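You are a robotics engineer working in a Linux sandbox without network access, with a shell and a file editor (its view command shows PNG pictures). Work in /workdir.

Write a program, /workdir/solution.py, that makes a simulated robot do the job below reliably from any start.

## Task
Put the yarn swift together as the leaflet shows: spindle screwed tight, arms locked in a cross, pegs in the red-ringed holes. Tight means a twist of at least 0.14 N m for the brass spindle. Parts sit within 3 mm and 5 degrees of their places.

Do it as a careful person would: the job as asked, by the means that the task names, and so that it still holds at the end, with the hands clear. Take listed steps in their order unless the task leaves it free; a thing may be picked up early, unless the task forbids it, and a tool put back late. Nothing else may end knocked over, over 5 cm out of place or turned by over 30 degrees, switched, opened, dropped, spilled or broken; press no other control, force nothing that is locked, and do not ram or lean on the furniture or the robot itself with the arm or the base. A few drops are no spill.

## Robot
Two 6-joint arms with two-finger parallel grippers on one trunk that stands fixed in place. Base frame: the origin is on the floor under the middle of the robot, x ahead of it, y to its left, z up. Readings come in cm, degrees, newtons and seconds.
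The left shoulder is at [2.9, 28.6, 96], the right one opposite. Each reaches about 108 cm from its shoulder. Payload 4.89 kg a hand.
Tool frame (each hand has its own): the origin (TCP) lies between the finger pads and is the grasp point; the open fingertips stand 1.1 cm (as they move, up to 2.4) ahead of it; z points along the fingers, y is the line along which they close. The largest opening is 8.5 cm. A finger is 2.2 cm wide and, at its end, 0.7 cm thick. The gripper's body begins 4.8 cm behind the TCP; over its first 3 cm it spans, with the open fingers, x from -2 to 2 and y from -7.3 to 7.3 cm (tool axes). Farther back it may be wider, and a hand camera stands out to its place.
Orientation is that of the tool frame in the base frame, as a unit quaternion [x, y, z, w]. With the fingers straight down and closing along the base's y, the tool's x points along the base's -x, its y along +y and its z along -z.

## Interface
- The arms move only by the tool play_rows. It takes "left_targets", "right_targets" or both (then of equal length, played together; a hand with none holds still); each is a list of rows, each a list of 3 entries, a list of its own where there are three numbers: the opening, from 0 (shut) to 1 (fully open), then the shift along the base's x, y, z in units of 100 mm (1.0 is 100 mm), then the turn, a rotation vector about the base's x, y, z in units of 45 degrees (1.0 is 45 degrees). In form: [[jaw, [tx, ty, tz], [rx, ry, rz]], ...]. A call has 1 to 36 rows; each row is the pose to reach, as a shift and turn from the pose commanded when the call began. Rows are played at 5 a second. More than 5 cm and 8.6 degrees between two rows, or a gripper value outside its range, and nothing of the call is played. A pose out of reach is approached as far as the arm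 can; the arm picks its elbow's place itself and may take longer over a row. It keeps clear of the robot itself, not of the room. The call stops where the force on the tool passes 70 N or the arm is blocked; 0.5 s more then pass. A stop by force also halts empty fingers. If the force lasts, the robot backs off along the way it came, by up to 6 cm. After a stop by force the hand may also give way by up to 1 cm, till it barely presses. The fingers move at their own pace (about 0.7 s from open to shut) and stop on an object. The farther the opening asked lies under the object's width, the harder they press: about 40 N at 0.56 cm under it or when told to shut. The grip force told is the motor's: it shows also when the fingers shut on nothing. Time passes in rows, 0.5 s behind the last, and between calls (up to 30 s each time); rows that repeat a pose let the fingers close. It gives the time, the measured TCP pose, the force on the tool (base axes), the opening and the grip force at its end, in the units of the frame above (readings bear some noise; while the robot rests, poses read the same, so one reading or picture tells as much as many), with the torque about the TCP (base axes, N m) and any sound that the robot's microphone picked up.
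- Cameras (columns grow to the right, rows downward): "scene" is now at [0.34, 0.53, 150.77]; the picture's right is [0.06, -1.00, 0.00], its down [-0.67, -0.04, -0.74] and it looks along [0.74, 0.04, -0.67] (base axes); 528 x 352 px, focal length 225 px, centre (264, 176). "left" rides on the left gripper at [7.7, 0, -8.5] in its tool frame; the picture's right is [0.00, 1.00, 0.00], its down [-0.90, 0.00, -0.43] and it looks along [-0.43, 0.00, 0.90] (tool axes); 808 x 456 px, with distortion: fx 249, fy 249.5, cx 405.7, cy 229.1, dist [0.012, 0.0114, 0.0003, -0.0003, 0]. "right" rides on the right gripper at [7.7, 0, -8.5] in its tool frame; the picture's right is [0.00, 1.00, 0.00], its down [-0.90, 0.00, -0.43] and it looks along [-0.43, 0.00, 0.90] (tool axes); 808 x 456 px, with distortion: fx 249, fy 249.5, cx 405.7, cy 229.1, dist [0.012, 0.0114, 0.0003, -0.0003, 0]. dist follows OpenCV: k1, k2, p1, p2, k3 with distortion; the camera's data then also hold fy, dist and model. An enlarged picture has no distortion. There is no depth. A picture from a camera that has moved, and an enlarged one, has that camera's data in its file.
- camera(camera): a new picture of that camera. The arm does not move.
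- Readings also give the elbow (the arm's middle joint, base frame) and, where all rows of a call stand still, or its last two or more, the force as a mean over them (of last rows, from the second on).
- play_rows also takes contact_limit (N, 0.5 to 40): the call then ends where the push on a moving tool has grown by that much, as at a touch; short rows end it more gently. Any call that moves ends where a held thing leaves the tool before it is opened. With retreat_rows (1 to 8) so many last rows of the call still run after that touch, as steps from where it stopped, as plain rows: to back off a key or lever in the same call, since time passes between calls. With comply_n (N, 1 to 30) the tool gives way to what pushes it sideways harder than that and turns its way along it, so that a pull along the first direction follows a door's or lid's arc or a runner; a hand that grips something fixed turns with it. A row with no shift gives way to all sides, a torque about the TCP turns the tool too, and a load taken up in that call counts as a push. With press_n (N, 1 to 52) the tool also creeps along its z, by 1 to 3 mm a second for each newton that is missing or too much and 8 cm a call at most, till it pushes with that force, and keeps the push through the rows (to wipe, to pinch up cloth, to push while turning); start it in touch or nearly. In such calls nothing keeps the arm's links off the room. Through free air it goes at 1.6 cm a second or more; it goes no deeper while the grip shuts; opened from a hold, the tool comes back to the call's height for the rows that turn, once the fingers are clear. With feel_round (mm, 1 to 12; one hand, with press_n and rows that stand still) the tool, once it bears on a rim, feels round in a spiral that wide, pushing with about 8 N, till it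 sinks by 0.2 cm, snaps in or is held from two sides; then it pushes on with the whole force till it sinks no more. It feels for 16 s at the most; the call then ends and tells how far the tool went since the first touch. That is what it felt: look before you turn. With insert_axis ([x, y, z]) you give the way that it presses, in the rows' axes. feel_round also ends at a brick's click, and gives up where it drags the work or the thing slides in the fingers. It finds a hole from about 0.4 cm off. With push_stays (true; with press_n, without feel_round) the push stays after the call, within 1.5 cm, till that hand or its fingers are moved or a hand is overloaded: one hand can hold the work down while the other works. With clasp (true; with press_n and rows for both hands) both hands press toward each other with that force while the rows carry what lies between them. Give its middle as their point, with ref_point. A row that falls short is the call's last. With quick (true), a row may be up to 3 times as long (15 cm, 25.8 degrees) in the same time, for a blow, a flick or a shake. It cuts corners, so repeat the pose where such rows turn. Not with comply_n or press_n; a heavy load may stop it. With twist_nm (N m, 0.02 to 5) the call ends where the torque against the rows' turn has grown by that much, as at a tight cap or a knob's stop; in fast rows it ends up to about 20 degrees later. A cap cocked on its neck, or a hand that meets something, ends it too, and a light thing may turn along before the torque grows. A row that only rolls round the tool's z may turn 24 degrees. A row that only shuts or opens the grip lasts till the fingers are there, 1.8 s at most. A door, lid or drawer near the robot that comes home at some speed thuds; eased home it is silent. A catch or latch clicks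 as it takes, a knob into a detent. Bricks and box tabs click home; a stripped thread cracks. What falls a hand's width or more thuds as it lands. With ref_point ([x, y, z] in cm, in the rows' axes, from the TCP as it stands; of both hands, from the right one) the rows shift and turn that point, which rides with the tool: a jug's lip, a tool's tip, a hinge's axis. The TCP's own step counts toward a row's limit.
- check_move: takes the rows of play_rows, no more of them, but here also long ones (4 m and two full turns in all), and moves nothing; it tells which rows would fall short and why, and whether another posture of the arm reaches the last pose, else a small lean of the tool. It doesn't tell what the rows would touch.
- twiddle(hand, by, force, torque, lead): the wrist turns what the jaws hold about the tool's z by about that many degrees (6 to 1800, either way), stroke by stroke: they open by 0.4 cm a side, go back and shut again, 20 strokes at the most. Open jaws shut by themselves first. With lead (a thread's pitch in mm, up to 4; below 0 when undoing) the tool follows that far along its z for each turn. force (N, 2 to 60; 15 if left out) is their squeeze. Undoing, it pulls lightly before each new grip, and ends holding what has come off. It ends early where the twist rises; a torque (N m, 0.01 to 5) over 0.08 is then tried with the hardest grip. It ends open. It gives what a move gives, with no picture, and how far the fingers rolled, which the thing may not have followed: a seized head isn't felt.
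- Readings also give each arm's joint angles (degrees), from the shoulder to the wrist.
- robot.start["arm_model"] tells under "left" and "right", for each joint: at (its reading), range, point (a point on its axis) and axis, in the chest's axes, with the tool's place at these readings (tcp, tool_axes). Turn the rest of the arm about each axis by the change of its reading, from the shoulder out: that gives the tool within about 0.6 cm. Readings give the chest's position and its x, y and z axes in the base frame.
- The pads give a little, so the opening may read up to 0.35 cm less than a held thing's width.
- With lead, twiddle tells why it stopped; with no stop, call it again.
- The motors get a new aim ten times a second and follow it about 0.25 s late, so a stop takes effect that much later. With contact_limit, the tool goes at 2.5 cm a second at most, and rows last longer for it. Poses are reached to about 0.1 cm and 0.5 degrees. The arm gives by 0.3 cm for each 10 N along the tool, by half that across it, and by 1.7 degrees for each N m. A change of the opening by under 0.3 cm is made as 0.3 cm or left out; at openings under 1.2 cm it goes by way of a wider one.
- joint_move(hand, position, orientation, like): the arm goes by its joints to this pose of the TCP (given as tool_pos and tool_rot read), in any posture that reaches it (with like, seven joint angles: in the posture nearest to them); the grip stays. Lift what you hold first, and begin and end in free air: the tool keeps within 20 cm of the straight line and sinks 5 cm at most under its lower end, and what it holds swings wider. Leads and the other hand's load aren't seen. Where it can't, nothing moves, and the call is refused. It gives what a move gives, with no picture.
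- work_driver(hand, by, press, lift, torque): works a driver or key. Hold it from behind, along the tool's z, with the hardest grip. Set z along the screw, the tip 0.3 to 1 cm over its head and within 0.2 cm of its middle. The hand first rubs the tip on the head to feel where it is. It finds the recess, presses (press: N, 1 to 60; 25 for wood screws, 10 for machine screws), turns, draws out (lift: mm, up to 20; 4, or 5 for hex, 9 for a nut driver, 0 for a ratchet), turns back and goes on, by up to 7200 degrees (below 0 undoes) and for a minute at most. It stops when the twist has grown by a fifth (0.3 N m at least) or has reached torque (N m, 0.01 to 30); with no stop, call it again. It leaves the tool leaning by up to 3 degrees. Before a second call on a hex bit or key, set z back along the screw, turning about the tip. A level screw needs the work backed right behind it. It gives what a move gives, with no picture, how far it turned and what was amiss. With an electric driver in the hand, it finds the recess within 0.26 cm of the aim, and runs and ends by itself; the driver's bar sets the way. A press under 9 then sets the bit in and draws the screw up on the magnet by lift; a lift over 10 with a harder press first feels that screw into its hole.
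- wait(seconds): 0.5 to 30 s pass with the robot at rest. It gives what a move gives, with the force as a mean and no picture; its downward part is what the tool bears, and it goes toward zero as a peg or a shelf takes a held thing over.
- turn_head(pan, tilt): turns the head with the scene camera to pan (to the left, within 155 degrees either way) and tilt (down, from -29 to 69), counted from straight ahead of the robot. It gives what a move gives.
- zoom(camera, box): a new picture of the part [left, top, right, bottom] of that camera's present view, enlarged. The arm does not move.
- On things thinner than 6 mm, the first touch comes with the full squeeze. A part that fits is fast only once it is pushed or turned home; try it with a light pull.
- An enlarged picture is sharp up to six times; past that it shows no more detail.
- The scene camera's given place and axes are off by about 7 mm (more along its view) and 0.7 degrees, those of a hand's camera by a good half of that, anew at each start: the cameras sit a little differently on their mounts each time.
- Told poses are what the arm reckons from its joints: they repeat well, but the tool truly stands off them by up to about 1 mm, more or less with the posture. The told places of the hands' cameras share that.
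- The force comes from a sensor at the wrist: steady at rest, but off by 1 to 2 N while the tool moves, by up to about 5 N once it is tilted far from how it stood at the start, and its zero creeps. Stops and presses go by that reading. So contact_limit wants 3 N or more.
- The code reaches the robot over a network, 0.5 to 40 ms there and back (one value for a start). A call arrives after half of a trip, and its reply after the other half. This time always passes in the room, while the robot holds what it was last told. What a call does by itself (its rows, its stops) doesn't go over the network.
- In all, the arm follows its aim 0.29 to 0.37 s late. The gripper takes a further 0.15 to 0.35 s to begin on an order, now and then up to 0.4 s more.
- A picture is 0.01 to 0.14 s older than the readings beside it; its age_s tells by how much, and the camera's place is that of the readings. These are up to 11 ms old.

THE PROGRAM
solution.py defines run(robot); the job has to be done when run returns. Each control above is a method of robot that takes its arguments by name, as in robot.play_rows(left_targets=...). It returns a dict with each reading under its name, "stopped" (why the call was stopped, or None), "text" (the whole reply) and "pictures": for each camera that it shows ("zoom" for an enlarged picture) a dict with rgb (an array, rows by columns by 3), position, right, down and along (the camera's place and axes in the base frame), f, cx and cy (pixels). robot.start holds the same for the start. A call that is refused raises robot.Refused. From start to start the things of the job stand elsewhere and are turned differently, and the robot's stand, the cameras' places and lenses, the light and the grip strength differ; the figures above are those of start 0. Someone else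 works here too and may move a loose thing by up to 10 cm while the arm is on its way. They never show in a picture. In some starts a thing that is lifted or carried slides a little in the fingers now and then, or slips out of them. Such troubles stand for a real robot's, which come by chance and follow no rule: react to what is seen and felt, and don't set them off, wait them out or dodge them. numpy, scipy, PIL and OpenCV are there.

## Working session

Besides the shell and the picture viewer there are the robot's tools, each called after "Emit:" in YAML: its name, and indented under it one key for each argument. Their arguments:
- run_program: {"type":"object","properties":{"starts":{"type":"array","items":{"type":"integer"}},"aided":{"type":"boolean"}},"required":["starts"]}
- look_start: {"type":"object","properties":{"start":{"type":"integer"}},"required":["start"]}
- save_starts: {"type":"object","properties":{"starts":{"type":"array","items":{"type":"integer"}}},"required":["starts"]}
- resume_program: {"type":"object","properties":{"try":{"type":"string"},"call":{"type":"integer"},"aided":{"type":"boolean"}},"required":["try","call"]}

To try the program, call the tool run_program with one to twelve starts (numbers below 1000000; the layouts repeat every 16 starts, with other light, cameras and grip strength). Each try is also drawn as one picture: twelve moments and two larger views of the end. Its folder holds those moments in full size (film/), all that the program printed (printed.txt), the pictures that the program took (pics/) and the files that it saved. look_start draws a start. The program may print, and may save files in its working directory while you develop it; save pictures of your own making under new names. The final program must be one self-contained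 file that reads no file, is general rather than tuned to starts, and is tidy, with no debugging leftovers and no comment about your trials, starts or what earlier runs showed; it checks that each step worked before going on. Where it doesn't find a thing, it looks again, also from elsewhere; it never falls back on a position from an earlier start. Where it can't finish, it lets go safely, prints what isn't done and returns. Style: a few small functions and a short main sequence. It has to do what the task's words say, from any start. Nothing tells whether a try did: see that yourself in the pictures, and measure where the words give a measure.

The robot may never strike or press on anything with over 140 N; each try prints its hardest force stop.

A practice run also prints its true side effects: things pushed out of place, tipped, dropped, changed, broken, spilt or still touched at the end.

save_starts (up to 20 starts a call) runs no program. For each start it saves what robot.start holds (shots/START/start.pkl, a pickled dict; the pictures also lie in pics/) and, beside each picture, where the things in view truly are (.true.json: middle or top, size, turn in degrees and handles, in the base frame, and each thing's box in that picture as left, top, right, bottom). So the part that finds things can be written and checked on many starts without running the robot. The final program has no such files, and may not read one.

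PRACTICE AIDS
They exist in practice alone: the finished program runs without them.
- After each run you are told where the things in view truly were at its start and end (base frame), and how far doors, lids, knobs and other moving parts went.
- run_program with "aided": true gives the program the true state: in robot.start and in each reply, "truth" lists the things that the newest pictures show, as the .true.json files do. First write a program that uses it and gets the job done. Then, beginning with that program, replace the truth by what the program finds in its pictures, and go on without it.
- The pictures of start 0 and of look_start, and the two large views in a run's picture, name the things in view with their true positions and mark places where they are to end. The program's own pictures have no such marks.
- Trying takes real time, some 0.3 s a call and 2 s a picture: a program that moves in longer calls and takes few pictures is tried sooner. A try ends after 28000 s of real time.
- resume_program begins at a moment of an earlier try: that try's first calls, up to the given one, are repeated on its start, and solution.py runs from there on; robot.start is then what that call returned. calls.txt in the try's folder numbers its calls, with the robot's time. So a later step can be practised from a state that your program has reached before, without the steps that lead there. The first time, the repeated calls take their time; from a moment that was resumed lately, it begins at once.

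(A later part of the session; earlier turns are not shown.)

View /tmp/m.png

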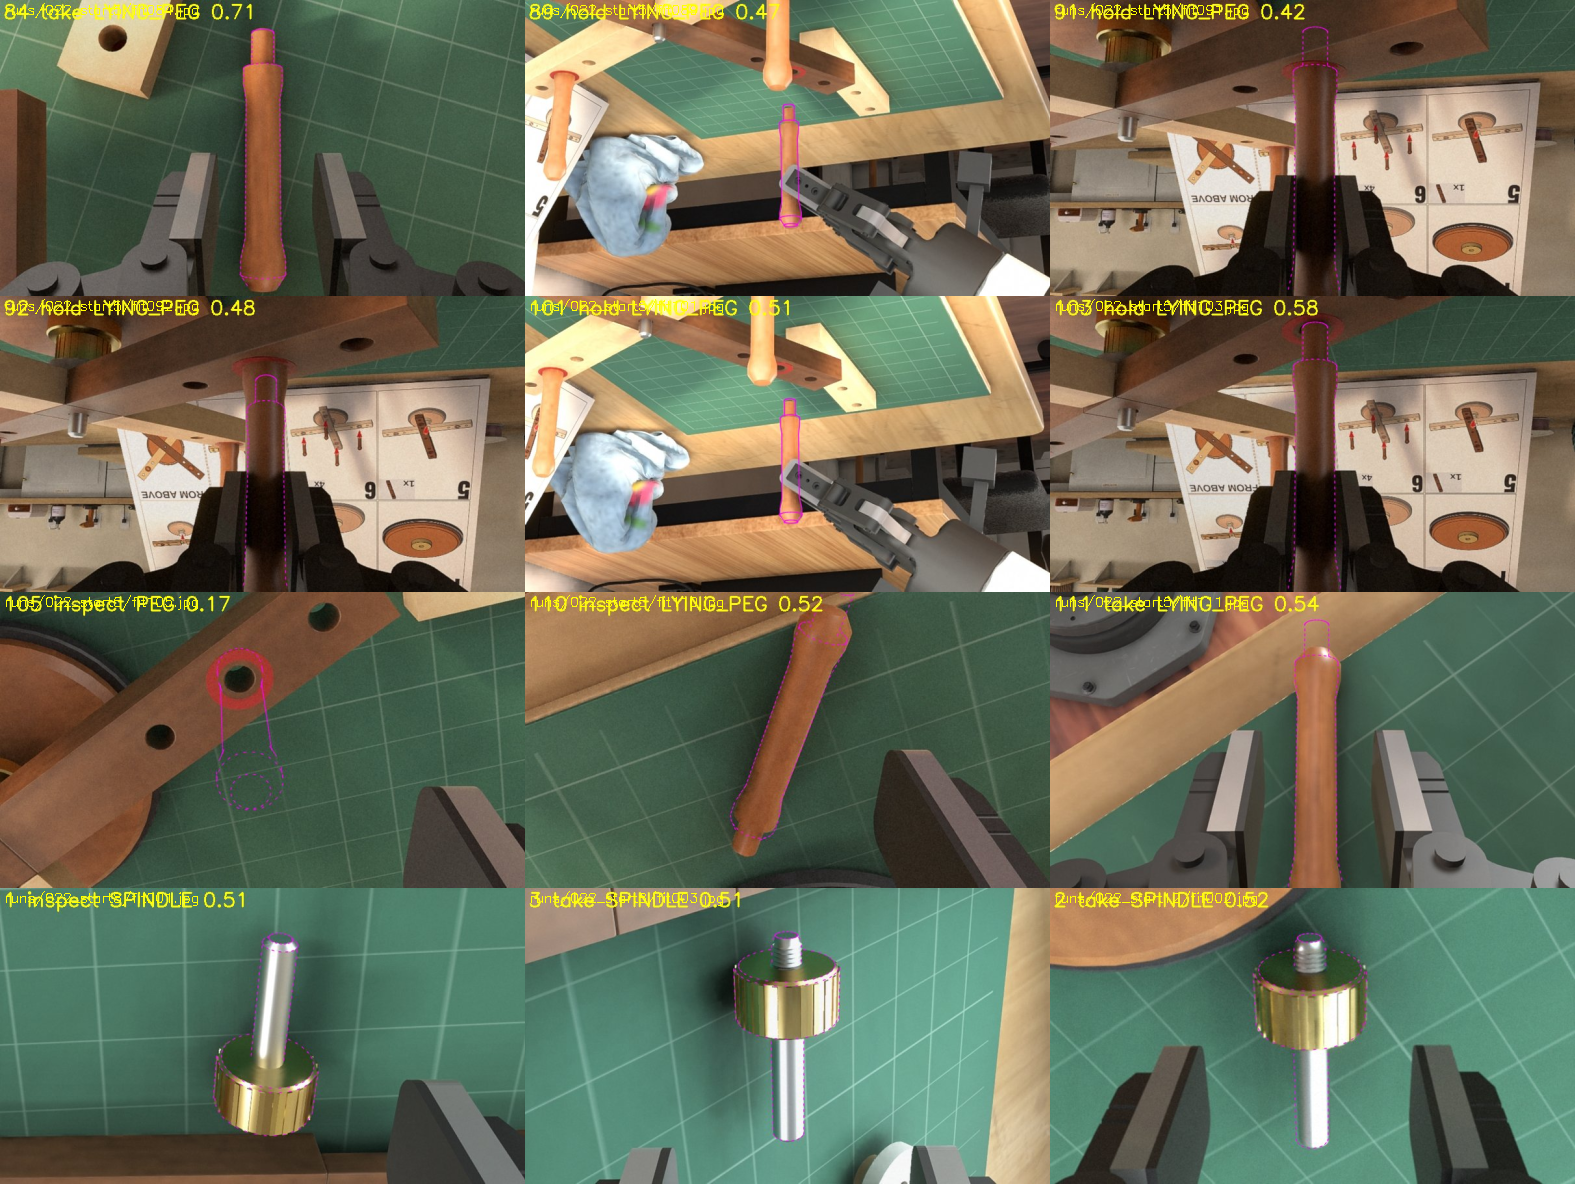

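```bash
cd /workdir && grep -h "aim_at_ring RED" runs/022_*/log.txt | awk '{print $6, $0}' | sed 's/ *#[0-9]* t[0-9.]* aim_at_ring RED_RING score [0-9.]*//; s/turned.*//; s/at \[[^]]*\]//' | sort -n | paste - - - | cut -c1-150; for s in 1 7; do awk '/slip_on \[.pale/{p=1} /slip_on \[.dark/{p=0} p' runs/022_start$s/log.txt | grep -A3 "lower (" | head -4 | cut -c1-170; done; for s in 10 12 16; do awk '/slip_on \[.dark/{p=1} /set_peg/{p=0} p' runs/022_start$s/log.txt | grep -E "aim_at_pin|touch|lower|hold" | cut -c1-170 | tail -n +4; done
```

```text
0.24  moved [0.54 0.14 0.  ] 	0.28  moved [ 0.47  0.1  -0.  ] 	0.28  moved [-0.01  0.03  0.  ] 
0.29  moved [ 0.03 -0.17 -0.  ] 	0.30  moved [0.27 0.16 0.  ] 	0.33  moved [ 0.13 -0.1   0.  ] 
0.37  moved [-0.01 -0.16 -0.  ] 	0.37  moved [-0.02 -0.01 -0.  ] 	0.38  moved [ 0.08 -0.16 -0.  ] 
0.53  moved [0.   0.25 0.  ] 	0.60  moved [-0.04  0.04  0.  ] 	0.61  moved [-0.05 -0.18 -0.  ] 
0.61  moved [-0.16 -0.03 -0.  ] 	0.64  moved [-0.04  0.01 -0.  ] 	0.67  moved [ 0.13 -0.13  0.  ] 
0.67  moved [ 0.23 -0.09  0.  ] 	0.68  moved [ 0.05 -0.25 -0.  ] 	0.68  moved [ 0.08 -0.17  0.  ] 
0.68  moved [-0.06 -0.01  0.  ] 	0.69  moved [-0.11 -0.05  0.  ] 	0.71  moved [ 0.05  0.05 -0.  ] 
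0.71  moved [-0.06 -0.27  0.  ] 	0.71  moved [0.07 0.06 0.  ] 	0.72  moved [ 0.04  0.05 -0.  ] 
0.72  moved [-0.1  -0.24 -0.  ] 	0.73  moved [ 0.   -0.18  0.  ] 	0.73  moved [ 0.03  0.02 -0.  ] 
0.73  moved [ 0.08 -0.21  0.  ] 	0.73  moved [-0.01 -0.2  -0.  ] 	0.73  moved [0.04 0.21 0.  ] 
0.74  moved [ 0.05  0.11 -0.  ] 	0.74  moved [-0.01 -0.01  0.  ] 	0.75  moved [-0.01  0.22  0.  ] 
0.75  moved [-0.03 -0.17 -0.  ] 	0.75  moved [-0.09 -0.04  0.  ] 	0.75  moved [0.04 0.08 0.  ] 
0.76  moved [ 0.04 -0.03 -0.  ] 	0.76  moved [-0.05  0.04  0.  ] 	0.76  moved [-0.07 -0.19 -0.  ] 
0.78  moved [ 0.13  0.08 -0.  ] 	0.78  moved [-0.  -0.1  0. ] 	0.78  moved [0.05 0.04 0.  ] 
  t502.9 lower (0.0s): left True rest 0.11
  #31 t502.9 hold PALE score 0.38 at [81.61 -6.96 81.41] moved [-0.06 -0.03  0.  ] turned [ 0.03 -0.02 -0.02] pics [53]
  #32 t502.9 hold PALE score 0.44 at [81.61 -6.34 81.42] moved [-0.68 -0.03 -0.01] turned [ 0.   -0.45 -0.04] pics [53]
  #33 t509.6 hold PALE score 0.56 at [77.12 -7.02 85.44] moved [ 0.01  0.   -0.02] turned [-0.09  0.03 -0.06] pics [54]
  t509.2 lower (0.0s): left True rest 0.17
  #31 t509.2 hold PALE score 0.38 at [81.51  8.02 81.39] moved [-0.06  0.02  0.04] turned [-0.03  0.07  0.03] pics [53]
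  #32 t509.2 hold PALE score 0.43 at [82.07  8.21 81.65] moved [-0.65  0.01 -0.22] turned [ 0.05 -3.06  0.13] pics [53]
  #33 t515.6 hold PALE score 0.58 at [79.91 12.25 85.4 ] moved [0.03 0.01 0.01] turned [-0.09 -0.1  -0.03] pics [54]
  #38 t575.0 hold DARK score 0.57 at [77.27  6.39 85.33] moved [-0.02  0.    0.06] turned [-0.   -0.13  0.01] pics [60]
  #39 t575.0 hold DARK score 0.57 at [77.27  6.39 85.33] moved [-0.02  0.    0.06] turned [-0.01 -0.12  0.01] pics [60]
  #40 t575.0 aim_at_pin PALE score 0.67 at [81.5   7.89 81.37] moved [-0.06 -0.11  0.04] turned [0.   0.   0.03] pics [61]
  t582.8 touch (0.0s): right short 0.93 at [83.7   1.83 83.8 ] miss [-0.03  0.03  0.93]
  t587.2 lower (0.0s): right False rest 0.77
  #41 t593.6 hold DARK score 0.55 at [77.27  6.32 85.48] moved [-0.04 -0.04 -0.05] turned [-0.01  0.33 -0.18] pics [62]
  #42 t593.6 hold DARK score 0.55 at [77.27  6.32 85.48] moved [-0.04 -0.04 -0.05] turned [-0.01  0.34 -0.18] pics [62]
  #43 t593.6 aim_at_pin PALE score 0.67 at [81.47  7.96 81.37] moved [-0.03  0.06  0.04] turned [0.  0.  0.4] pics [63]
  t600.8 touch (0.0s): right short 1.97 at [83.78  1.89 84.82] miss [ 0.04 -0.04  1.97]
  t604.7 lower (0.0s): right True rest 0.08
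  #44 t604.7 hold DARK score 0.59 at [81.5   7.84 81.47] moved [-0.07 -0.04 -0.16] turned [-0.03  1.46 -0.13] pics [64]
  #45 t604.7 hold DARK score 0.59 at [81.5   7.85 81.48] moved [-0.07 -0.04 -0.17] turned [-0.03  1.5  -0.13] pics [64]
  #40 t689.7 hold DARK score 0.62 at [77.09 12.21 85.4 ] moved [-0.03  0.01  0.05] turned [-0.02 -0.28 -0.06] pics [69]
  #41 t689.7 hold DARK score 0.62 at [77.09 12.21 85.39] moved [-0.03  0.01  0.06] turned [-0.02 -0.32 -0.08] pics [69]
  #42 t689.7 aim_at_pin PALE score 0.63 at [81.5  12.99 81.43] moved [-0.   -0.04  0.04] turned [ 0.    0.   -0.08] pics [70]
  t697.8 touch (0.0s): right short 0.91 at [82.87  4.68 83.85] miss [-0.03  0.02  0.91]
  t702.0 lower (0.0s): right False rest 0.63
  #43 t708.0 hold DARK score 0.62 at [77.   12.2  85.64] moved [-0.02 -0.04 -0.25] turned [-0.02  1.61  0.03] pics [71]
  #44 t708.0 hold DARK score 0.62 at [77.   12.2  85.65] moved [-0.02 -0.04 -0.26] turned [-0.02  1.67  0.04] pics [71]
  #45 t708.0 aim_at_pin PALE score 0.62 at [81.48 13.04 81.45] moved [-0.02  0.06  0.06] turned [0.  0.  0.1] pics [72]
  t715.5 touch (0.0s): right short 1.07 at [82.9   4.81 84.  ] miss [-0.02  0.02  1.07]
  t719.5 lower (0.0s): right True rest 0.05
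  #46 t719.5 hold DARK score 0.60 at [81.47 13.07 81.64] moved [ 0.02 -0.   -0.28] turned [ 0.01  1.19 -0.09] pics [73]
  #47 t719.5 hold DARK score 0.60 at [81.47 13.07 81.66] moved [ 0.02 -0.   -0.29] turned [ 0.01  1.26 -0.08] pics [73]
  #38 t555.1 hold DARK score 0.51 at [77.62  0.76 85.37] moved [-0.    0.02  0.04] turned [ 0.03 -0.2   0.04] pics [60]
  #39 t555.1 hold DARK score 0.51 at [77.62  0.75 85.37] moved [-0.01  0.02  0.04] turned [ 0.03 -0.21  0.05] pics [60]
  #40 t555.1 aim_at_pin PALE score 0.63 at [81.47  2.98 81.43] moved [ 0.   -0.    0.03] turned [ 0.    0.   -0.02] pics [61]
  t562.5 touch (0.0s): right short 0.95 at [83.69 -0.91 83.99] miss [-0.01  0.01  0.95]
  t566.6 lower (0.0s): right False rest 0.86
  #41 t572.0 hold DARK score 0.48 at [77.6   0.8  85.44] moved [-0.03  0.   -0.02] turned [-0.01  0.11 -0.03] pics [62]
  #42 t572.0 hold DARK score 0.48 at [77.6   0.8  85.44] moved [-0.02  0.   -0.02] turned [-0.01  0.12 -0.04] pics [62]
  #43 t572.0 aim_at_pin PALE score 0.59 at [81.5   3.01 81.42] moved [0.03 0.03 0.02] turned [0.   0.   0.07] pics [63]
  t578.9 touch (0.0s): right short 2.00 at [83.74 -0.84 85.03] miss [0.02 0.02 2.  ]
  t582.7 lower (0.0s): right True rest 0.04
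  #44 t582.7 hold DARK score 0.51 at [81.7   2.7  81.57] moved [-0.33 -0.02 -0.21] turned [-0.02  1.15 -0.19] pics [64]
  #45 t582.7 hold DARK score 0.51 at [81.7   2.7  81.57] moved [-0.33 -0.02 -0.21] turned [-0.02  1.13 -0.18] pics [64]
```

```bash
cd /workdir && wc -l src/*.py dev/*.py && cat src/a_core.py src/b_vision.py
```

```text
   89 src/a_core.py
  177 src/b_vision.py
  143 src/bb_parts.py
  180 src/c_hand.py
  181 src/d_bench.py
  144 src/e_grips.py
  211 src/f_steps.py
   71 dev/base.py
   25 dev/blk.py
   20 dev/cal1.py
   29 dev/collect.py
   39 dev/dims.py
   11 dev/ev.py
   16 dev/find1.py
   22 dev/fits.py
   18 dev/fk.py
   27 dev/lab.py
   12 dev/lay.py
   19 dev/lay2.py
   73 dev/log.py
   16 dev/pg1.py
    9 dev/pg2.py
   28 dev/pg3.py
   16 dev/pg4.py
   25 dev/plan1.py
    7 dev/pr.py
   24 dev/prof.py
    8 dev/reach1.py
    6 dev/sp1.py
    7 dev/sp2.py
   31 dev/sp3.py
   12 dev/sp4.py
    8 dev/sub.py
    6 dev/sv.py
   28 dev/t1.py
   41 dev/t2.py
   12 dev/t3.py
   25 dev/t4.py
   20 dev/t5.py
   27 dev/t6.py
   18 dev/t7.py
   10 dev/tools.py
 1891 total
"""Assembles the yarn swift: spindle, bearing ring, pale arm, dark arm, four pegs.

Lengths are in cm and angles in degrees; a pose is a 4 x 4 matrix in the base frame.
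"""
from contextlib import suppress
from dataclasses import dataclass
from itertools import product

import cv2
import numpy as np
from scipy.optimize import least_squares
from scipy.spatial import cKDTree
from scipy.spatial.distance import cdist
from scipy.spatial.transform import Rotation

X, Y, Z = np.eye(3)
BENCH_GUESS = 75.0  # only aims the first looks; the height is then measured
FULL_OPENING = 8.5
FINGERTIP = 2.35  # ahead of the TCP when the fingers are nearly shut
SEEN = 0.3  # the agreement of edges from which a part counts as seen


class Failed(Exception):
    """A step did not work."""


# ---------------------------------------------------------------- geometry

def unit(v):
    return v / (np.linalg.norm(v, axis=-1, keepdims=True) + 1e-12)


def pose(shift=(0, 0, 0), turn=(0, 0, 0)):
    """The pose (or poses) with this shift and this rotation vector."""
    shift, turn = np.broadcast_arrays(np.asarray(shift, float), np.asarray(turn, float))
    T = np.zeros(shift.shape[:-1] + (4, 4))
    T[..., :3, :3] = Rotation.from_rotvec(np.radians(turn)).as_matrix()
    T[..., :3, 3], T[..., 3, 3] = shift, 1
    return T


def frame(origin, z, x):
    """The pose with this z axis and its x axis as near to x as can be."""
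    z = unit(z)
    y = unit(np.cross(z, x))
    return np.vstack([np.c_[np.cross(y, z), y, z, origin], [0, 0, 0, 1]])


def inv(T):
    return np.linalg.inv(T)


def at(T, point=(0, 0, 0)):
    """Where a point of this frame lies."""
    return np.asarray(point, float) @ T[:3, :3].T + T[:3, 3]


def turned(T, turn, about):
    return pose(about, turn) @ pose(-about) @ T


def raised(T, by):
    return pose(by * Z) @ T


def turn_between(A, B):
    return np.degrees(Rotation.from_matrix(B[:3, :3] @ A[:3, :3].T).as_rotvec())


def heading(angle):
    return np.array([np.cos(np.radians(angle)), np.sin(np.radians(angle)), 0])


def bearing(v):
    return np.degrees(np.arctan2(v[1], v[0]))


def wrapped(angle, period=360):
    return (angle + period / 2) % period - period / 2


def angle_between(a, b):
    return np.degrees(np.arccos(np.clip(unit(a) @ unit(b), -1, 1)))


def gap(a, b):
    """The level distance between two points."""
    return np.hypot(*(a - b)[:2])


# ---------------------------------------------------------------- fitting edge models to pictures

def circle(radius, z, x=0.0, face=1, wall=0, count=32):
    """A rim about z as rows of point, tangent and the normals of the two faces that meet there."""
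    out = np.array([heading(a) for a in (np.arange(count) + 0.5) * 360 / count])
    normals = [n for n in (0 * out + face * Z, wall * out) if n.any()]
    return np.stack([radius * out + [x, 0, z], np.cross(Z, out), normals[0], normals[-1]], 1)


def line(start, end, normals=(Z, Z), spacing=0.5):
    """A straight edge, in the same form."""
    start, way = np.array(start, float), np.subtract(end, start)
    count = int(np.linalg.norm(way) / spacing) + 1
    return np.array([[start + (i + 0.5) / count * way, unit(way), *normals] for i in range(count)])


class Shape:
    """The edges of a part: its creases, and the outline of its turned profile of (z, radius)."""

    def __init__(self, creases, profile=None, spacing=0.2):
        self.creases, self.profile = np.concatenate(creases), profile
        if profile:
            self.profile = np.transpose(profile)
            z = np.arange(profile[0][0] + spacing / 2, profile[-1][0], spacing)
            slope = (np.interp(z + 0.05, *self.profile) - np.interp(z - 0.05, *self.profile)) / 0.1
            self.sides = np.array([(a, np.interp(a, *self.profile), b, side)
                                   for a, b in zip(z, slope) if abs(b) < 0.9 for side in (1, -1)]).T

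    def edges(self, eye):
        """Points, tangents and visibility of the edges from these eye points (in the part's frame)."""
        points, tangents = (np.broadcast_to(self.creases[:, i], (len(eye), len(self.creases), 3)) for i in (0, 1))
        sight = eye[:, None] - points
        visible = np.maximum(*(np.einsum("hni,ni->hn", sight, self.creases[:, i]) for i in (2, 3))) > 0
        if self.profile is None:
            return points, tangents, visible
        z, radius, slope, side = self.sides
        level = eye * [1, 1, 0]
        cos = (radius + slope * (eye[:, 2:] - z)) / (np.linalg.norm(level, axis=1, keepdims=True) + 1e-9)
        sin = side * np.sqrt(np.maximum(1 - cos ** 2, 0))
        out = cos[..., None] * unit(level)[:, None] + sin[..., None] * np.cross(Z, unit(level))[:, None]
        outline = radius[:, None] * out + z[:, None] * Z, slope[:, None] * out + Z, np.abs(cos) < 0.95
        return [np.concatenate(pair, 1) for pair in zip((points, tangents, visible), outline)]

    def hidden(self, points, eye):
        """Which points the turned body itself hides."""
        if self.profile is None:
            return np.zeros(len(points), bool)
        rays = points[:, None] + np.arange(0.2, 10, 0.2)[:, None] * unit(eye - points)[:, None]
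        body = np.interp(rays[..., 2], *self.profile, left=0, right=0)
        return (np.hypot(rays[..., 0], rays[..., 1]) < body - 0.03).any(1)


class View:
    """A picture with its camera."""

    def __init__(self, picture, mount_error):
        self.told = camera_pose(picture)
        self.pose = self.told @ mount_error
        self.focal = np.array([picture["f"], picture.get("fy", picture["f"])])
        self.centre = np.array([picture["cx"], picture["cy"]]) - 0.5
        self.size = np.array(picture["rgb"].shape[1::-1])
        red, green, blue = np.log(np.float32(picture["rgb"]) + 25).transpose(2, 0, 1)
        self.colour = np.dstack([(red + green + blue) / 3, 1.5 * (red - green), 1.2 * (green - blue)])
        self.smooth = cv2.GaussianBlur(self.colour, (0, 0), 0.9)
        self.fields = {}

    def project(self, points):
        seen = at(inv(self.pose), points)
        return seen[..., :2] / np.maximum(seen[..., 2:], 0.1) * self.focal + self.centre

    def inside(self, pixels):
        return ((pixels > 3) & (pixels < self.size - 4)).all(-1)

    def sample(self, pixels):
        """Brightness, red over green and green over blue at a two-way array of pixels."""
        return cv2.remap(self.smooth, np.float32(pixels), None, cv2.INTER_LINEAR, borderMode=cv2.BORDER_REPLICATE)

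    def scale(self, point):
        """Pixels to the cm near a point."""
        return self.focal[0] / max(at(inv(self.pose), point)[2], 5)

    def field(self, level):
        """Edge directions (as doubled angles, of length 0 to 1) in the picture shrunk that many times."""
        if level not in self.fields:
            small = cv2.resize(self.colour, None, fx=1 / level, fy=1 / level, interpolation=cv2.INTER_AREA)
            small = cv2.GaussianBlur(small, (0, 0), 0.8)
            slope = (cv2.Sobel(small, cv2.CV_32F, 1, 0) + 1j * cv2.Sobel(small, cv2.CV_32F, 0, 1)) / 8
            field = (slope ** 2).sum(2) / ((np.abs(slope) ** 2).sum(2) + 0.035 ** 2)
            self.fields[level] = cv2.GaussianBlur(np.dstack([field.real, field.imag]), (0, 0), 0.7) @ [1, 1j]
        return self.fields[level]

    def trace(self, shape, poses):
        """For each pose: the shape's edge points, their pixels, their normals there, and which show."""
        back = inv(poses)
        points, tangents, visible = shape.edges(back[:, :3, :3] @ at(self.pose) + back[:, :3, 3])
        placed = inv(self.pose) @ poses
        seen = points @ placed[:, :3, :3].transpose(0, 2, 1) + placed[:, None, :3, 3]
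        ways = tangents @ placed[:, :3, :3].transpose(0, 2, 1)
        flat = seen[..., :2] / np.maximum(seen[..., 2:], 0.1)
        pixels = flat * self.focal + self.centre
        normals = unit(ways[..., :2] - flat * ways[..., 2:])[..., ::-1] * [1, -1]
        return points, pixels, normals, visible & self.inside(pixels)

    def match(self, shape, poses, tolerance):
        """For each pose: the summed agreement of the picture's edges with the shape's, and their number."""
        _, pixels, normals, shown = self.trace(shape, poses)
        level = int(np.clip(round(tolerance * self.scale(np.median(poses[:, :3, 3], 0))), 1, 24))
        field = self.field(level)
        cells = np.clip((pixels + 0.5) / level, 0, np.array(field.shape[::-1]) - 1).astype(int)
        agreement = (field[cells[..., 1], cells[..., 0]] * (normals @ [1, -1j]) ** 2).real
        return np.array([(agreement * shown).sum(1), shown.sum(1)])

    def measure(self, shape, T, reach):
        """Finds the picture's edge across each shown model edge, within that many pixels."""
        points, pixels, normals, shown = (a[0] for a in self.trace(shape, T[None]))
        shown = shown & ~shape.hidden(points, at(inv(T), at(self.pose)))
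        points, pixels, normals = points[shown], pixels[shown], normals[shown]
        if not shown.any():
            return points, pixels, normals, np.zeros(0)
        steps = np.arange(-reach - 1, reach + 1.1, 0.5)
        across = pixels[:, None] + steps[:, None] * normals[:, None]
        along = (normals[:, ::-1] * [1, -1])[:, None]
        colours = sum(self.sample(across + k * along) for k in (-1.5, 0, 1.5)) / 3
        slope = np.linalg.norm(colours[:, 2:] - colours[:, :-2], axis=2)
        left, peak, right, steps = slope[:, :-2], slope[:, 1:-1], slope[:, 2:], steps[2:-2]
        merit = peak * (peak >= np.maximum(left, right)) / (1 + (steps / reach) ** 2)
        best = np.arange(len(points)), merit.argmax(1)
        fine = 0.25 * (right - left)[best] / np.maximum((2 * peak - left - right)[best], 1e-6)
        weight = merit[best] ** 2 / (merit[best] ** 2 + 0.012 ** 2)
        return points, pixels + (steps[best[1]] + np.clip(fine, -0.25, 0.25))[:, None] * normals, normals, weight


def agreement(shape, views, poses, tolerance):
    """How well each pose agrees with the views, from 0 to 1."""
    chunks = np.array_split(poses, len(poses) // 1500 + 1)
    total, count = sum(np.hstack([view.match(shape, chunk, tolerance) for chunk in chunks]) for view in views)
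    return total / (count + 0.1 * len(shape.creases) + 10)


def locate(shape, views, guess, spread, axes=None):
    """Fits a shape to views. Returns its pose and how well that agrees with them.

    spread bounds the three shifts and three turns from the guess, in the frame axes.
    """
    views = [view for view in views if view.trace(shape, guess[None])[3].any()]
    if not views:
        return guess, 0.0
    axes = pose(at(guess)) if axes is None else axes
    spread, rng = np.array(spread, float), np.random.default_rng(0)

    def moved(change):
        return axes @ pose(change[..., :3], change[..., 3:]) @ inv(axes) @ guess

    changes, width = rng.uniform(-1, 1, (3000, 6)) * spread, spread / 4
    for tolerance in np.geomspace(max(spread[:3].max() / 7, 0.06), 0.03, 5):
        best = changes[np.argsort(-agreement(shape, views, moved(changes), tolerance))[:25]]
        scatter = rng.normal(size=(800, 6)) * width * rng.uniform(0.1, 1, (800, 1))
        changes, width = np.clip(np.r_[best, np.repeat(best, 32, 0) + scatter], -spread, spread), width / 1.8
    change = best[0]
    for reach in (6, 4, 3, 2.5, 2.5):
        found = [view.measure(shape, moved(change), reach) for view in views]
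        weights = np.concatenate([f[3] for f in found])
        if len(weights) < 15:
            return guess, 0.0

        def misses(c):
            return np.concatenate([((v.project(at(moved(c), f[0])) - f[1]) * f[2]).sum(1) for v, f in zip(views, found)])

        for _ in range(4):
            miss = misses(change)
            slopes = np.transpose([misses(change + 1e-4 * e) - miss for e in np.diag(spread)]) / 1e-4
            trust = slopes.T * weights / (1 + (4 * miss / reach) ** 2)
            pull = 9 * change / np.maximum(spread, 1e-9)
            change = change - spread * np.linalg.solve(trust @ slopes + 9 * np.eye(6), trust @ miss + pull)
    return moved(change), agreement(shape, views, moved(change)[None], 0.05)[0]
```

```bash
cd /workdir && cat src/bb_parts.py src/c_hand.py
```

```text
# ---------------------------------------------------------------- the parts

ARM_HALF, RED_HOLE = np.array([18.0, 1.6, 0.9]), 12.5
PEG_TIP, PEG_HEAD, PEG_TOP = -1.6, 7.7, 8.48
STUB_TIP, KNOB_HALF, PIN_TOP = -1.6, 0.8, 4.6
BOSS_HEIGHT = 3.0
SPINDLE_PROFILE = [(STUB_TIP, 0.29), (-1.4, 0.385), (-0.81, 0.385), (-0.8, 1.4), (0.8, 1.4), (0.81, 0.45), (4.45, 0.45),
                   (PIN_TOP, 0.3)]
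PEG_PROFILE = [(PEG_TIP, 0.35), (-1.5, 0.44), (-0.01, 0.44), (0, 0.77), (0.6, 0.77), (1.35, 0.675), (6.55, 0.675),
               (7.45, 0.85), (7.95, 0.85), (PEG_TOP, 0.5)]


def turned_body(profile):
    """Points on a turned profile of (z, radius)."""
    heights, radii = np.transpose(profile)
    heights = np.union1d(heights, np.arange(heights[0], heights[-1], 1.0))
    return np.concatenate([circle(r, z, count=int(8 * r) + 5)[:, 0]
                           for z, r in zip(heights, np.interp(heights, *np.transpose(profile)))])


def box_body(half):
    return np.array(list(product(*(np.linspace(-h, h, int(2 * h) + 1) for h in half))))


def red_ring(x, z):
    return [circle(radius, z, x, count=count) for radius, count in ((0.51, 16), (0.75, 16), (1.15, 20))]


def arm_shape(notch_up):
    length, side, top = ARM_HALF
    floor, notch = 0 if notch_up else top, 1.65
    creases = [circle(0.5, floor, count=40)]
    for s in (1, -1):
        creases += [circle(0.51, top, s * x, count=12) for x in (9, 16)] + red_ring(s * RED_HOLE, top)
        creases += [line((s * notch, y, top), (s * length, y, top), spacing=0.6) for y in (side, -side)]
        creases += [line((-notch, s * side, floor), (notch, s * side, floor), spacing=0.3),
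                    line((s * length, -side, top), (s * length, side, top))]
        if notch_up:
            creases.append(line((s * notch, -side, top), (s * notch, side, top)))
    return Shape(creases)


@dataclass(eq=False)
class Part:
    """A kind of part, in a frame whose z points up once it is fitted."""

    name: str
    shape: Shape
    body: np.ndarray  # points on its surface
    spot: tuple  # a point that stands out, weights of View.sample's channels, a radius on it and one beside it
    rest: tuple  # how it lies about: turn, height of the origin, step in which to try its heading
    tilt: float = 5.0  # how far it may lean as it rests
    slants: tuple = (0,)  # how it may slope where it has fallen
    width: float = 0.0  # between the fingers
    seat: float = 0.0  # height of the origin over the boss, once fitted


UP, FLAT = (0, 0, 0), (0, -90, 0)
BOSS, BOSS_HOLE = Shape([circle(0.43, 0), circle(1.82, 0)]), Shape([circle(0.43, 0, count=48)])
RED_RING = Shape(red_ring(0, 0) * 2)
FOOT = Part("foot", Shape([circle(0.43, 0), circle(1.82, 0), circle(6.65, -1, count=48), circle(7.14, -1.42, count=48)]),
            turned_body([(-2, 7.2), (-1, 6.7), (-0.99, 4.5), (0, 1.8)]), ((0, 0, -1), (0, 1, 0), 5, 9),
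            (UP, BOSS_HEIGHT, 360), tilt=0)
BLOCK = Part("block", Shape([circle(0.43, 0.7, count=16)] + [
    line(2.33 * heading(a) + 0.7 * Z, 2.33 * heading(a + 90) + 0.7 * Z, spacing=0.25) for a in (45, 135, 225, 315)]),
    box_body((1.65, 1.65, 0.7)), ((0, 0, 0.7), (1, 1, 0), 1.2, 2.8), (UP, 0.7, 6), tilt=0)
SPINDLE = Part("spindle", Shape(
    [circle(1.265, KNOB_HALF), circle(1.265, -KNOB_HALF, face=-1), circle(1.355, 0.73, wall=1, face=0),
     circle(1.355, -0.73, wall=1, face=0), circle(0.3, PIN_TOP, count=16), circle(0.45, PIN_TOP - 0.15, wall=1, count=16),
     circle(0.29, STUB_TIP, face=-1, wall=1, count=16)], SPINDLE_PROFILE),
    turned_body(SPINDLE_PROFILE), ((0, 0, 0), (0, 0.3, 1), 0.6, 2.2), (FLAT, 1.4, 10),
    tilt=25, slants=(-20, 10, 40), width=2.8, seat=0.8)
RING = Part("bearing ring", Shape(
    [circle(0.48, 0.4), circle(1.72, 0.4), circle(1.8, 0.32, wall=1), circle(1.8, -0.33, face=0, wall=1)]),
    turned_body([(-0.4, 1.8), (0.4, 1.8)]), ((0, 0, 0.4), (1, 0, -1), 1.2, 2.6), (UP, 1.0, 360),
    tilt=10, width=3.6, seat=2.0)
PALE, DARK = (Part(name, arm_shape(notch_up), box_body(ARM_HALF), ((RED_HOLE, 0, ARM_HALF[2]), (0, 1, -1), 0.95, 1.4),
                   (UP, ARM_HALF[2], 1.5), slants=(-18, -12, -6, 0, 6, 12, 18), width=2 * ARM_HALF[1], seat=3.3)
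              for name, notch_up in (("pale arm", True), ("dark arm", False)))
PEG_RIMS = [circle(0.5, PEG_TOP, count=16), circle(0.85, 7.95, wall=1, count=24), circle(0.77, 0, face=-1, wall=1, count=24)]
PEG = Part("peg", Shape(PEG_RIMS, PEG_PROFILE[3:]), turned_body(PEG_PROFILE), (PEG_HEAD * Z, (0, 1, 0.7), 0.45, 1.4),
           (UP, 1.8, 360), tilt=3, width=1.6, seat=4.2)
LYING_PEG = Part("peg", Shape(PEG_RIMS + [circle(0.44, -1.5, face=-1, wall=1, count=24)], PEG_PROFILE), PEG.body,
                 PEG.spot, (FLAT, 0.8, 4), tilt=12, slants=(-15, 0, 15, 30), width=1.5, seat=4.2)


# ---------------------------------------------------------------- finding parts

def spots(part, view, height, count=14):
    """The points at this height where the view looks most like the part's spot."""
    x, y, step = *at(view.pose)[:2], 0.2
    grid = np.stack(np.meshgrid(np.arange(x - 20, x + 40, step), np.arange(y - 40, y + 40, step), height), -1)[:, :, 0]
    pixels = view.project(grid)
    tint = cv2.GaussianBlur(view.sample(pixels) @ np.float32(part.spot[1]), (0, 0), 0.7)
    inner, outer = (np.sort([np.roll(tint, np.round(radius / step * heading(a)[:2]).astype(int), (0, 1))
                             for a in range(0, 360, 30)], 0) for radius in part.spot[2:])
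    contrast = cv2.GaussianBlur(inner[:6].mean(0) - outer[3:9].mean(0), (0, 0), 1) * view.inside(pixels)
    peaks = (contrast == cv2.dilate(contrast, np.ones((5, 5)))) & (contrast > 0.03)
    return grid[peaks][np.argsort(-contrast[peaks])[:count]]


def guesses(part, view, floor, slants):
    """Rough poses of a part, one for each of its spots in a view."""
    turn, height, step = part.rest
    turns = pose(turn=np.outer(np.arange(0, 360, step), Z))[:, None] @ pose(turn=np.outer(slants, Y))
    turns = turns.reshape(-1, 4, 4) @ pose(turn=turn) @ pose(-np.array(part.spot[0]))
    for spot in spots(part, view, floor + height + at(pose(turn=turn), part.spot[0])[2]):
        poses = pose(spot) @ turns
        yield poses[agreement(part.shape, [view], poses, 0.25).argmax()]


def is_pale(views, T):
    """Whether the wood of the arm at T is much lighter than its red rings."""
    rings = np.array([[x * X + r * heading(a) + ARM_HALF[2] * Z for x in (-RED_HOLE, RED_HOLE) for a in range(0, 360, 30)]
                      for r in (1.4, 0.95)])
    steps = []
    for view in views:
        pixels = view.project(at(T, rings))
        steps += list(np.subtract(*view.sample(pixels)[..., 0])[view.inside(pixels).all(0)])
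    return np.median(steps or [0]) > 0.2


def apart(T, others, distance):
    return all(np.linalg.norm(at(T) - at(other)) > distance for other in others)


def search(part, views, floors, count, taken=(), slants=(0,)):
    """Up to so many poses at which the views show a part resting at one of some heights, leaving out taken places."""
    fits, found = [], []
    for floor in floors:
        poses = [T for view in views for T in guesses(part, view, floor, slants) if apart(T, taken, 3)]
        if part in (PALE, DARK):
            poses = [T for T in poses if is_pale(views, T) == (part is PALE)]
        near = []
        for guess in sorted(poses, key=lambda T: -agreement(part.shape, views, T[None], 0.25)[0]):
            if len(near) < count + 3 and apart(guess, [T for T, _ in near], 1.5):
                near.append(locate(part.shape, views, guess, [0.8, 0.8, 0.8, part.tilt, part.tilt, 5]))
        fits += near
    for T, score in sorted(fits, key=lambda fit: -fit[1]):
        if score > SEEN and apart(T, [*taken, *found], 2.5):
            found.append(T)
    return found[:count]


# ---------------------------------------------------------------- hands

def camera_pose(picture):
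    return frame(picture["position"], np.array(picture["along"]), np.array(picture["right"]))


def hand_boxes(opening):
    """One half of the hand as boxes (low and high corner), from the fingertip back to the camera."""
    w = opening / 2
    return np.array([[(-1.1, w, 0.3), (1.1, w + 0.8, FINGERTIP)], [(-1.1, w, -1.6), (1.1, w + 1.5, 0.3)],
                     [(-2, w, -4.8), (2, w + 3, -1.6)], [(-2, 0, -7.8), (2, 6.3 + w / 4, -4.8)],
                     [(-4, 0, -25), (4, 6.3, -7.8)], [(4, 0, -12.5), (10.5, 2.6, -6.3)]])


def corners(boxes):
    half = np.array([corner for box in boxes for corner in product(*box.T)])
    return np.r_[half, half * [1, -1, 1]]


def clearance(T, opening, points):
    """The room between the hand at a pose and the nearest of some points."""
    seen, boxes = at(inv(T), points), hand_boxes(opening)
    seen = np.c_[seen[:, 0], np.abs(seen[:, 1]), seen[:, 2]][np.linalg.norm(seen, axis=1) < 22, None]
    outside = np.maximum(np.maximum(boxes[:, 0] - seen, seen - boxes[:, 1]), 0)
    return np.sqrt((outside ** 2).sum(2).min(initial=100))


def backed_off(T, by):
    """A tool pose drawn up by that much, in the plane of the finger pads."""
    way = Z - T[2, 1] * T[:3, 1]
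    return pose(by * way / max(way[2], 0.5)) @ T


class Hand:
    """One arm with its gripper and its camera."""

    UPPER_ARM, FOREARM, OFFSET, WRIST, TOOL = 42.5, 39.2, 13.4, 10.0, 24.2

    def __init__(self, robot, side):
        self.robot, self.side, self.sign = robot, side, 1 if side == "left" else -1
        self.base = np.add(robot.start["chest position"], robot.start["arm_model"][side]["point"][0])
        self.read(robot.start)
        self.jaw = 1.0
        self.lens = robot.start["pictures"][side]
        self.mount, self.mount_error = inv(self.pose) @ camera_pose(self.lens), np.eye(4)
        self.home = self.upright(self.base + [49, -2 * self.sign, 6])
        self.boss_level = None  # the height of the boss as this hand reckons it
        self.part = self.held = self.origin = None  # what it holds, its pose in the tool frame, its pose if put down

    def read(self, reply):
        self.pose = np.eye(4)
        self.pose[:3, :3] = Rotation.from_quat(reply[self.side + "_tool_rot"]).as_matrix()
        self.pose[:3, 3] = reply[self.side + "_tool_pos"]
        self.width = reply[self.side + "_gripper_width"]
        return reply

    def posture(self, T):
        """The reach to spare, the wrist's roll and the height of the forearm's end at a tool pose."""
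        wrist = at(T, -self.TOOL * Z) - self.base
        swing = np.degrees(np.arcsin(self.OFFSET / max(np.hypot(*wrist[:2]), self.OFFSET)))
        across = heading(bearing(wrist) + self.sign * swing + 90)
        link = unit(np.cross(T[:3, 2], across))
        end = wrist - self.WRIST * link
        spare = self.UPPER_ARM + self.FOREARM - np.linalg.norm(end - (end @ across) * across)
        return spare, bearing([-link @ T[:3, 0], link @ T[:3, 1]]), end[2] + self.base[2]

    def outward(self, point):
        """The level direction in which the arm stretches to get to a point."""
        way = point - self.base
        return heading(bearing(way) + self.sign * np.degrees(self.OFFSET / np.hypot(*way[:2])))

    def upright(self, point, roll=0):
        """Fingers down at a point; with no roll the camera is on the robot's side."""
        return frame(point, -Z, -heading(bearing(self.outward(point)) + roll))

    def drawn_in(self, T, spare=0.5):
        """The pose, drawn towards the shoulder until it is within reach."""
        for _ in range(3):
            T = pose(min(self.posture(T)[0] - spare, 0) * self.outward(at(T))) @ T
        return T

    def route(self, start, end, step=2.5):
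        """Eased poses from one to another, within reach and turning the way that the wrist allows, and their turns."""
        shift, turn = at(end) - at(start), turn_between(start, end)
        for turn in (turn, turn - 360 * unit(turn)):
            count = int(np.hypot(np.linalg.norm(shift) / step, np.linalg.norm(turn) / 5)) + 3
            eased = np.r_[(1 - np.cos(np.linspace(0, np.pi, count))) / 2, 1]
            poses = [self.drawn_in(pose(f * shift) @ turned(start, f * turn, at(start)), 0.2) for f in eased]
            if np.linalg.norm(turn) < 20 or np.abs(np.diff([self.posture(T)[1] for T in poses])).max() < 180:
                break
        return np.array(poses), np.outer(eased, turn)

    def play(self, shifts, turns, **options):
        """Plays shifts and turns from the present pose. Tells whether they were stopped."""
        rows = [[self.jaw, (s / 10).tolist(), (t / 45).tolist()] for s, t in zip(shifts, turns)]
        return bool(self.read(self.robot.play_rows(**{self.side + "_targets": rows}, **options))["stopped"])

    def stay(self, **options):
        return self.play(np.zeros((4, 3)), np.zeros((4, 3)), **options)

    def glide(self, T, step, **options):
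        """Moves to a pose. Tells whether it was stopped."""
        poses, turns = self.route(self.pose, T, step)
        shifts = poses[:, :3, 3]
        shifts[0] = at(self.pose)
        for first in range(0, len(poses) - 1, 36):
            rows = slice(first + 1, first + 37)
            if self.play(shifts[rows] - shifts[first], turns[rows] - turns[first], **options):
                return True
        return False

    def off(self, T):
        return max(np.linalg.norm(at(T) - at(self.pose)), np.linalg.norm(turn_between(self.pose, T)) / 10)

    def go(self, T, within=0.3):
        """Moves through free air, and once more if it ends farther off than that."""
        for _ in range(2):
            if self.off(T) > within and self.glide(T, 2.0 if self.part else 2.8):
                raise Failed(f"the {self.side} hand was stopped on its way")
        if self.off(T) > max(within, 0.6):
            raise Failed(f"the {self.side} hand does not get there")

    def touch(self, T, limit=4):
        """Moves slowly, and ends at a touch. Tells how far short it fell."""
        self.glide(T, 0.25, contact_limit=limit)
        return np.linalg.norm(at(T) - at(self.pose))

    def lower(self, T):
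        """Brings a part down, giving way sideways where a bevel guides it. Tells whether it got there."""
        self.touch(T)
        for _ in range(3):
            if self.pose[2, 3] > T[2, 3] + 0.3:
                self.glide(raised(self.pose, T[2, 3] - self.pose[2, 3]), 0.15, contact_limit=4, comply_n=1.5)
        return self.pose[2, 3] <= T[2, 3] + 0.3

    def open_to(self, width):
        self.jaw, self.part = min(width / FULL_OPENING, 1.0), None
        if abs(self.width - width) > 0.3:
            self.stay()

    def grip(self, part, held, width):
        """Shuts the fingers, and makes sure by their width that they hold the part."""
        self.jaw = 0.0
        self.stay()
        if abs(self.width - width) > 0.35:
            self.open_to(max(self.width, width) + 1.2)
            raise Failed(f"the fingers did not close on the {part.name}")
        self.part, self.held, self.origin = part, held, self.pose @ held

    def look(self, points):
        """An enlarged picture of these points."""
        lens, size = self.lens, np.array(self.lens["rgb"].shape[1::-1])
        seen = at(inv(self.pose @ self.mount @ self.mount_error), points)
        pixels = seen[:, :2] / np.maximum(seen[:, 2:], 1) * lens["f"] + [lens["cx"], lens["cy"]]
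        low, high = (np.clip(p, 0, size * [1, 0.72]) for p in (pixels.min(0) - 15, pixels.max(0) + 15))
        half = size / 2 * np.clip(max((high - low) / size), 1 / 6, 0.8)
        middle = np.clip((low + high) / 2, half, size - half)
        box = [int(v) for v in np.r_[middle - half, middle + half]]
        return View(self.robot.zoom(camera=self.side, box=box)["pictures"]["zoom"], self.mount_error)

    def look_across(self, points):
        """A picture of far points, for which the hand only turns."""
        place = at(self.home) + 8 * Z
        way = points.mean(0) - place
        T = frame(place, way, np.cross(Z, way)) @ inv(self.mount)
        self.go(pose(place - at(T)) @ T, 1)
        return self.look(points)

    def hold(self, more_views=()):
        """Measures the part's pose in the fingers, where it can slide and pivot between the pads."""
        guess = self.pose @ self.held
        views = [self.look(at(guess, self.part.body)), *more_views]
        fits = [locate(self.part.shape, views, guess, spread, self.pose @ pose(Z))
                for spread in ([0.4, 0.1, 0.4, 0.7, 4, 0.7], [2, 0.1, 2.5, 0.7, 25, 0.7])]
        T, score = fits[int(fits[1][1] > fits[0][1] + 0.05)]
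        if score < SEEN or self.width < 0.5:
            raise Failed(f"the {self.part.name} does not sit well in the fingers")
        return inv(self.pose) @ T
```

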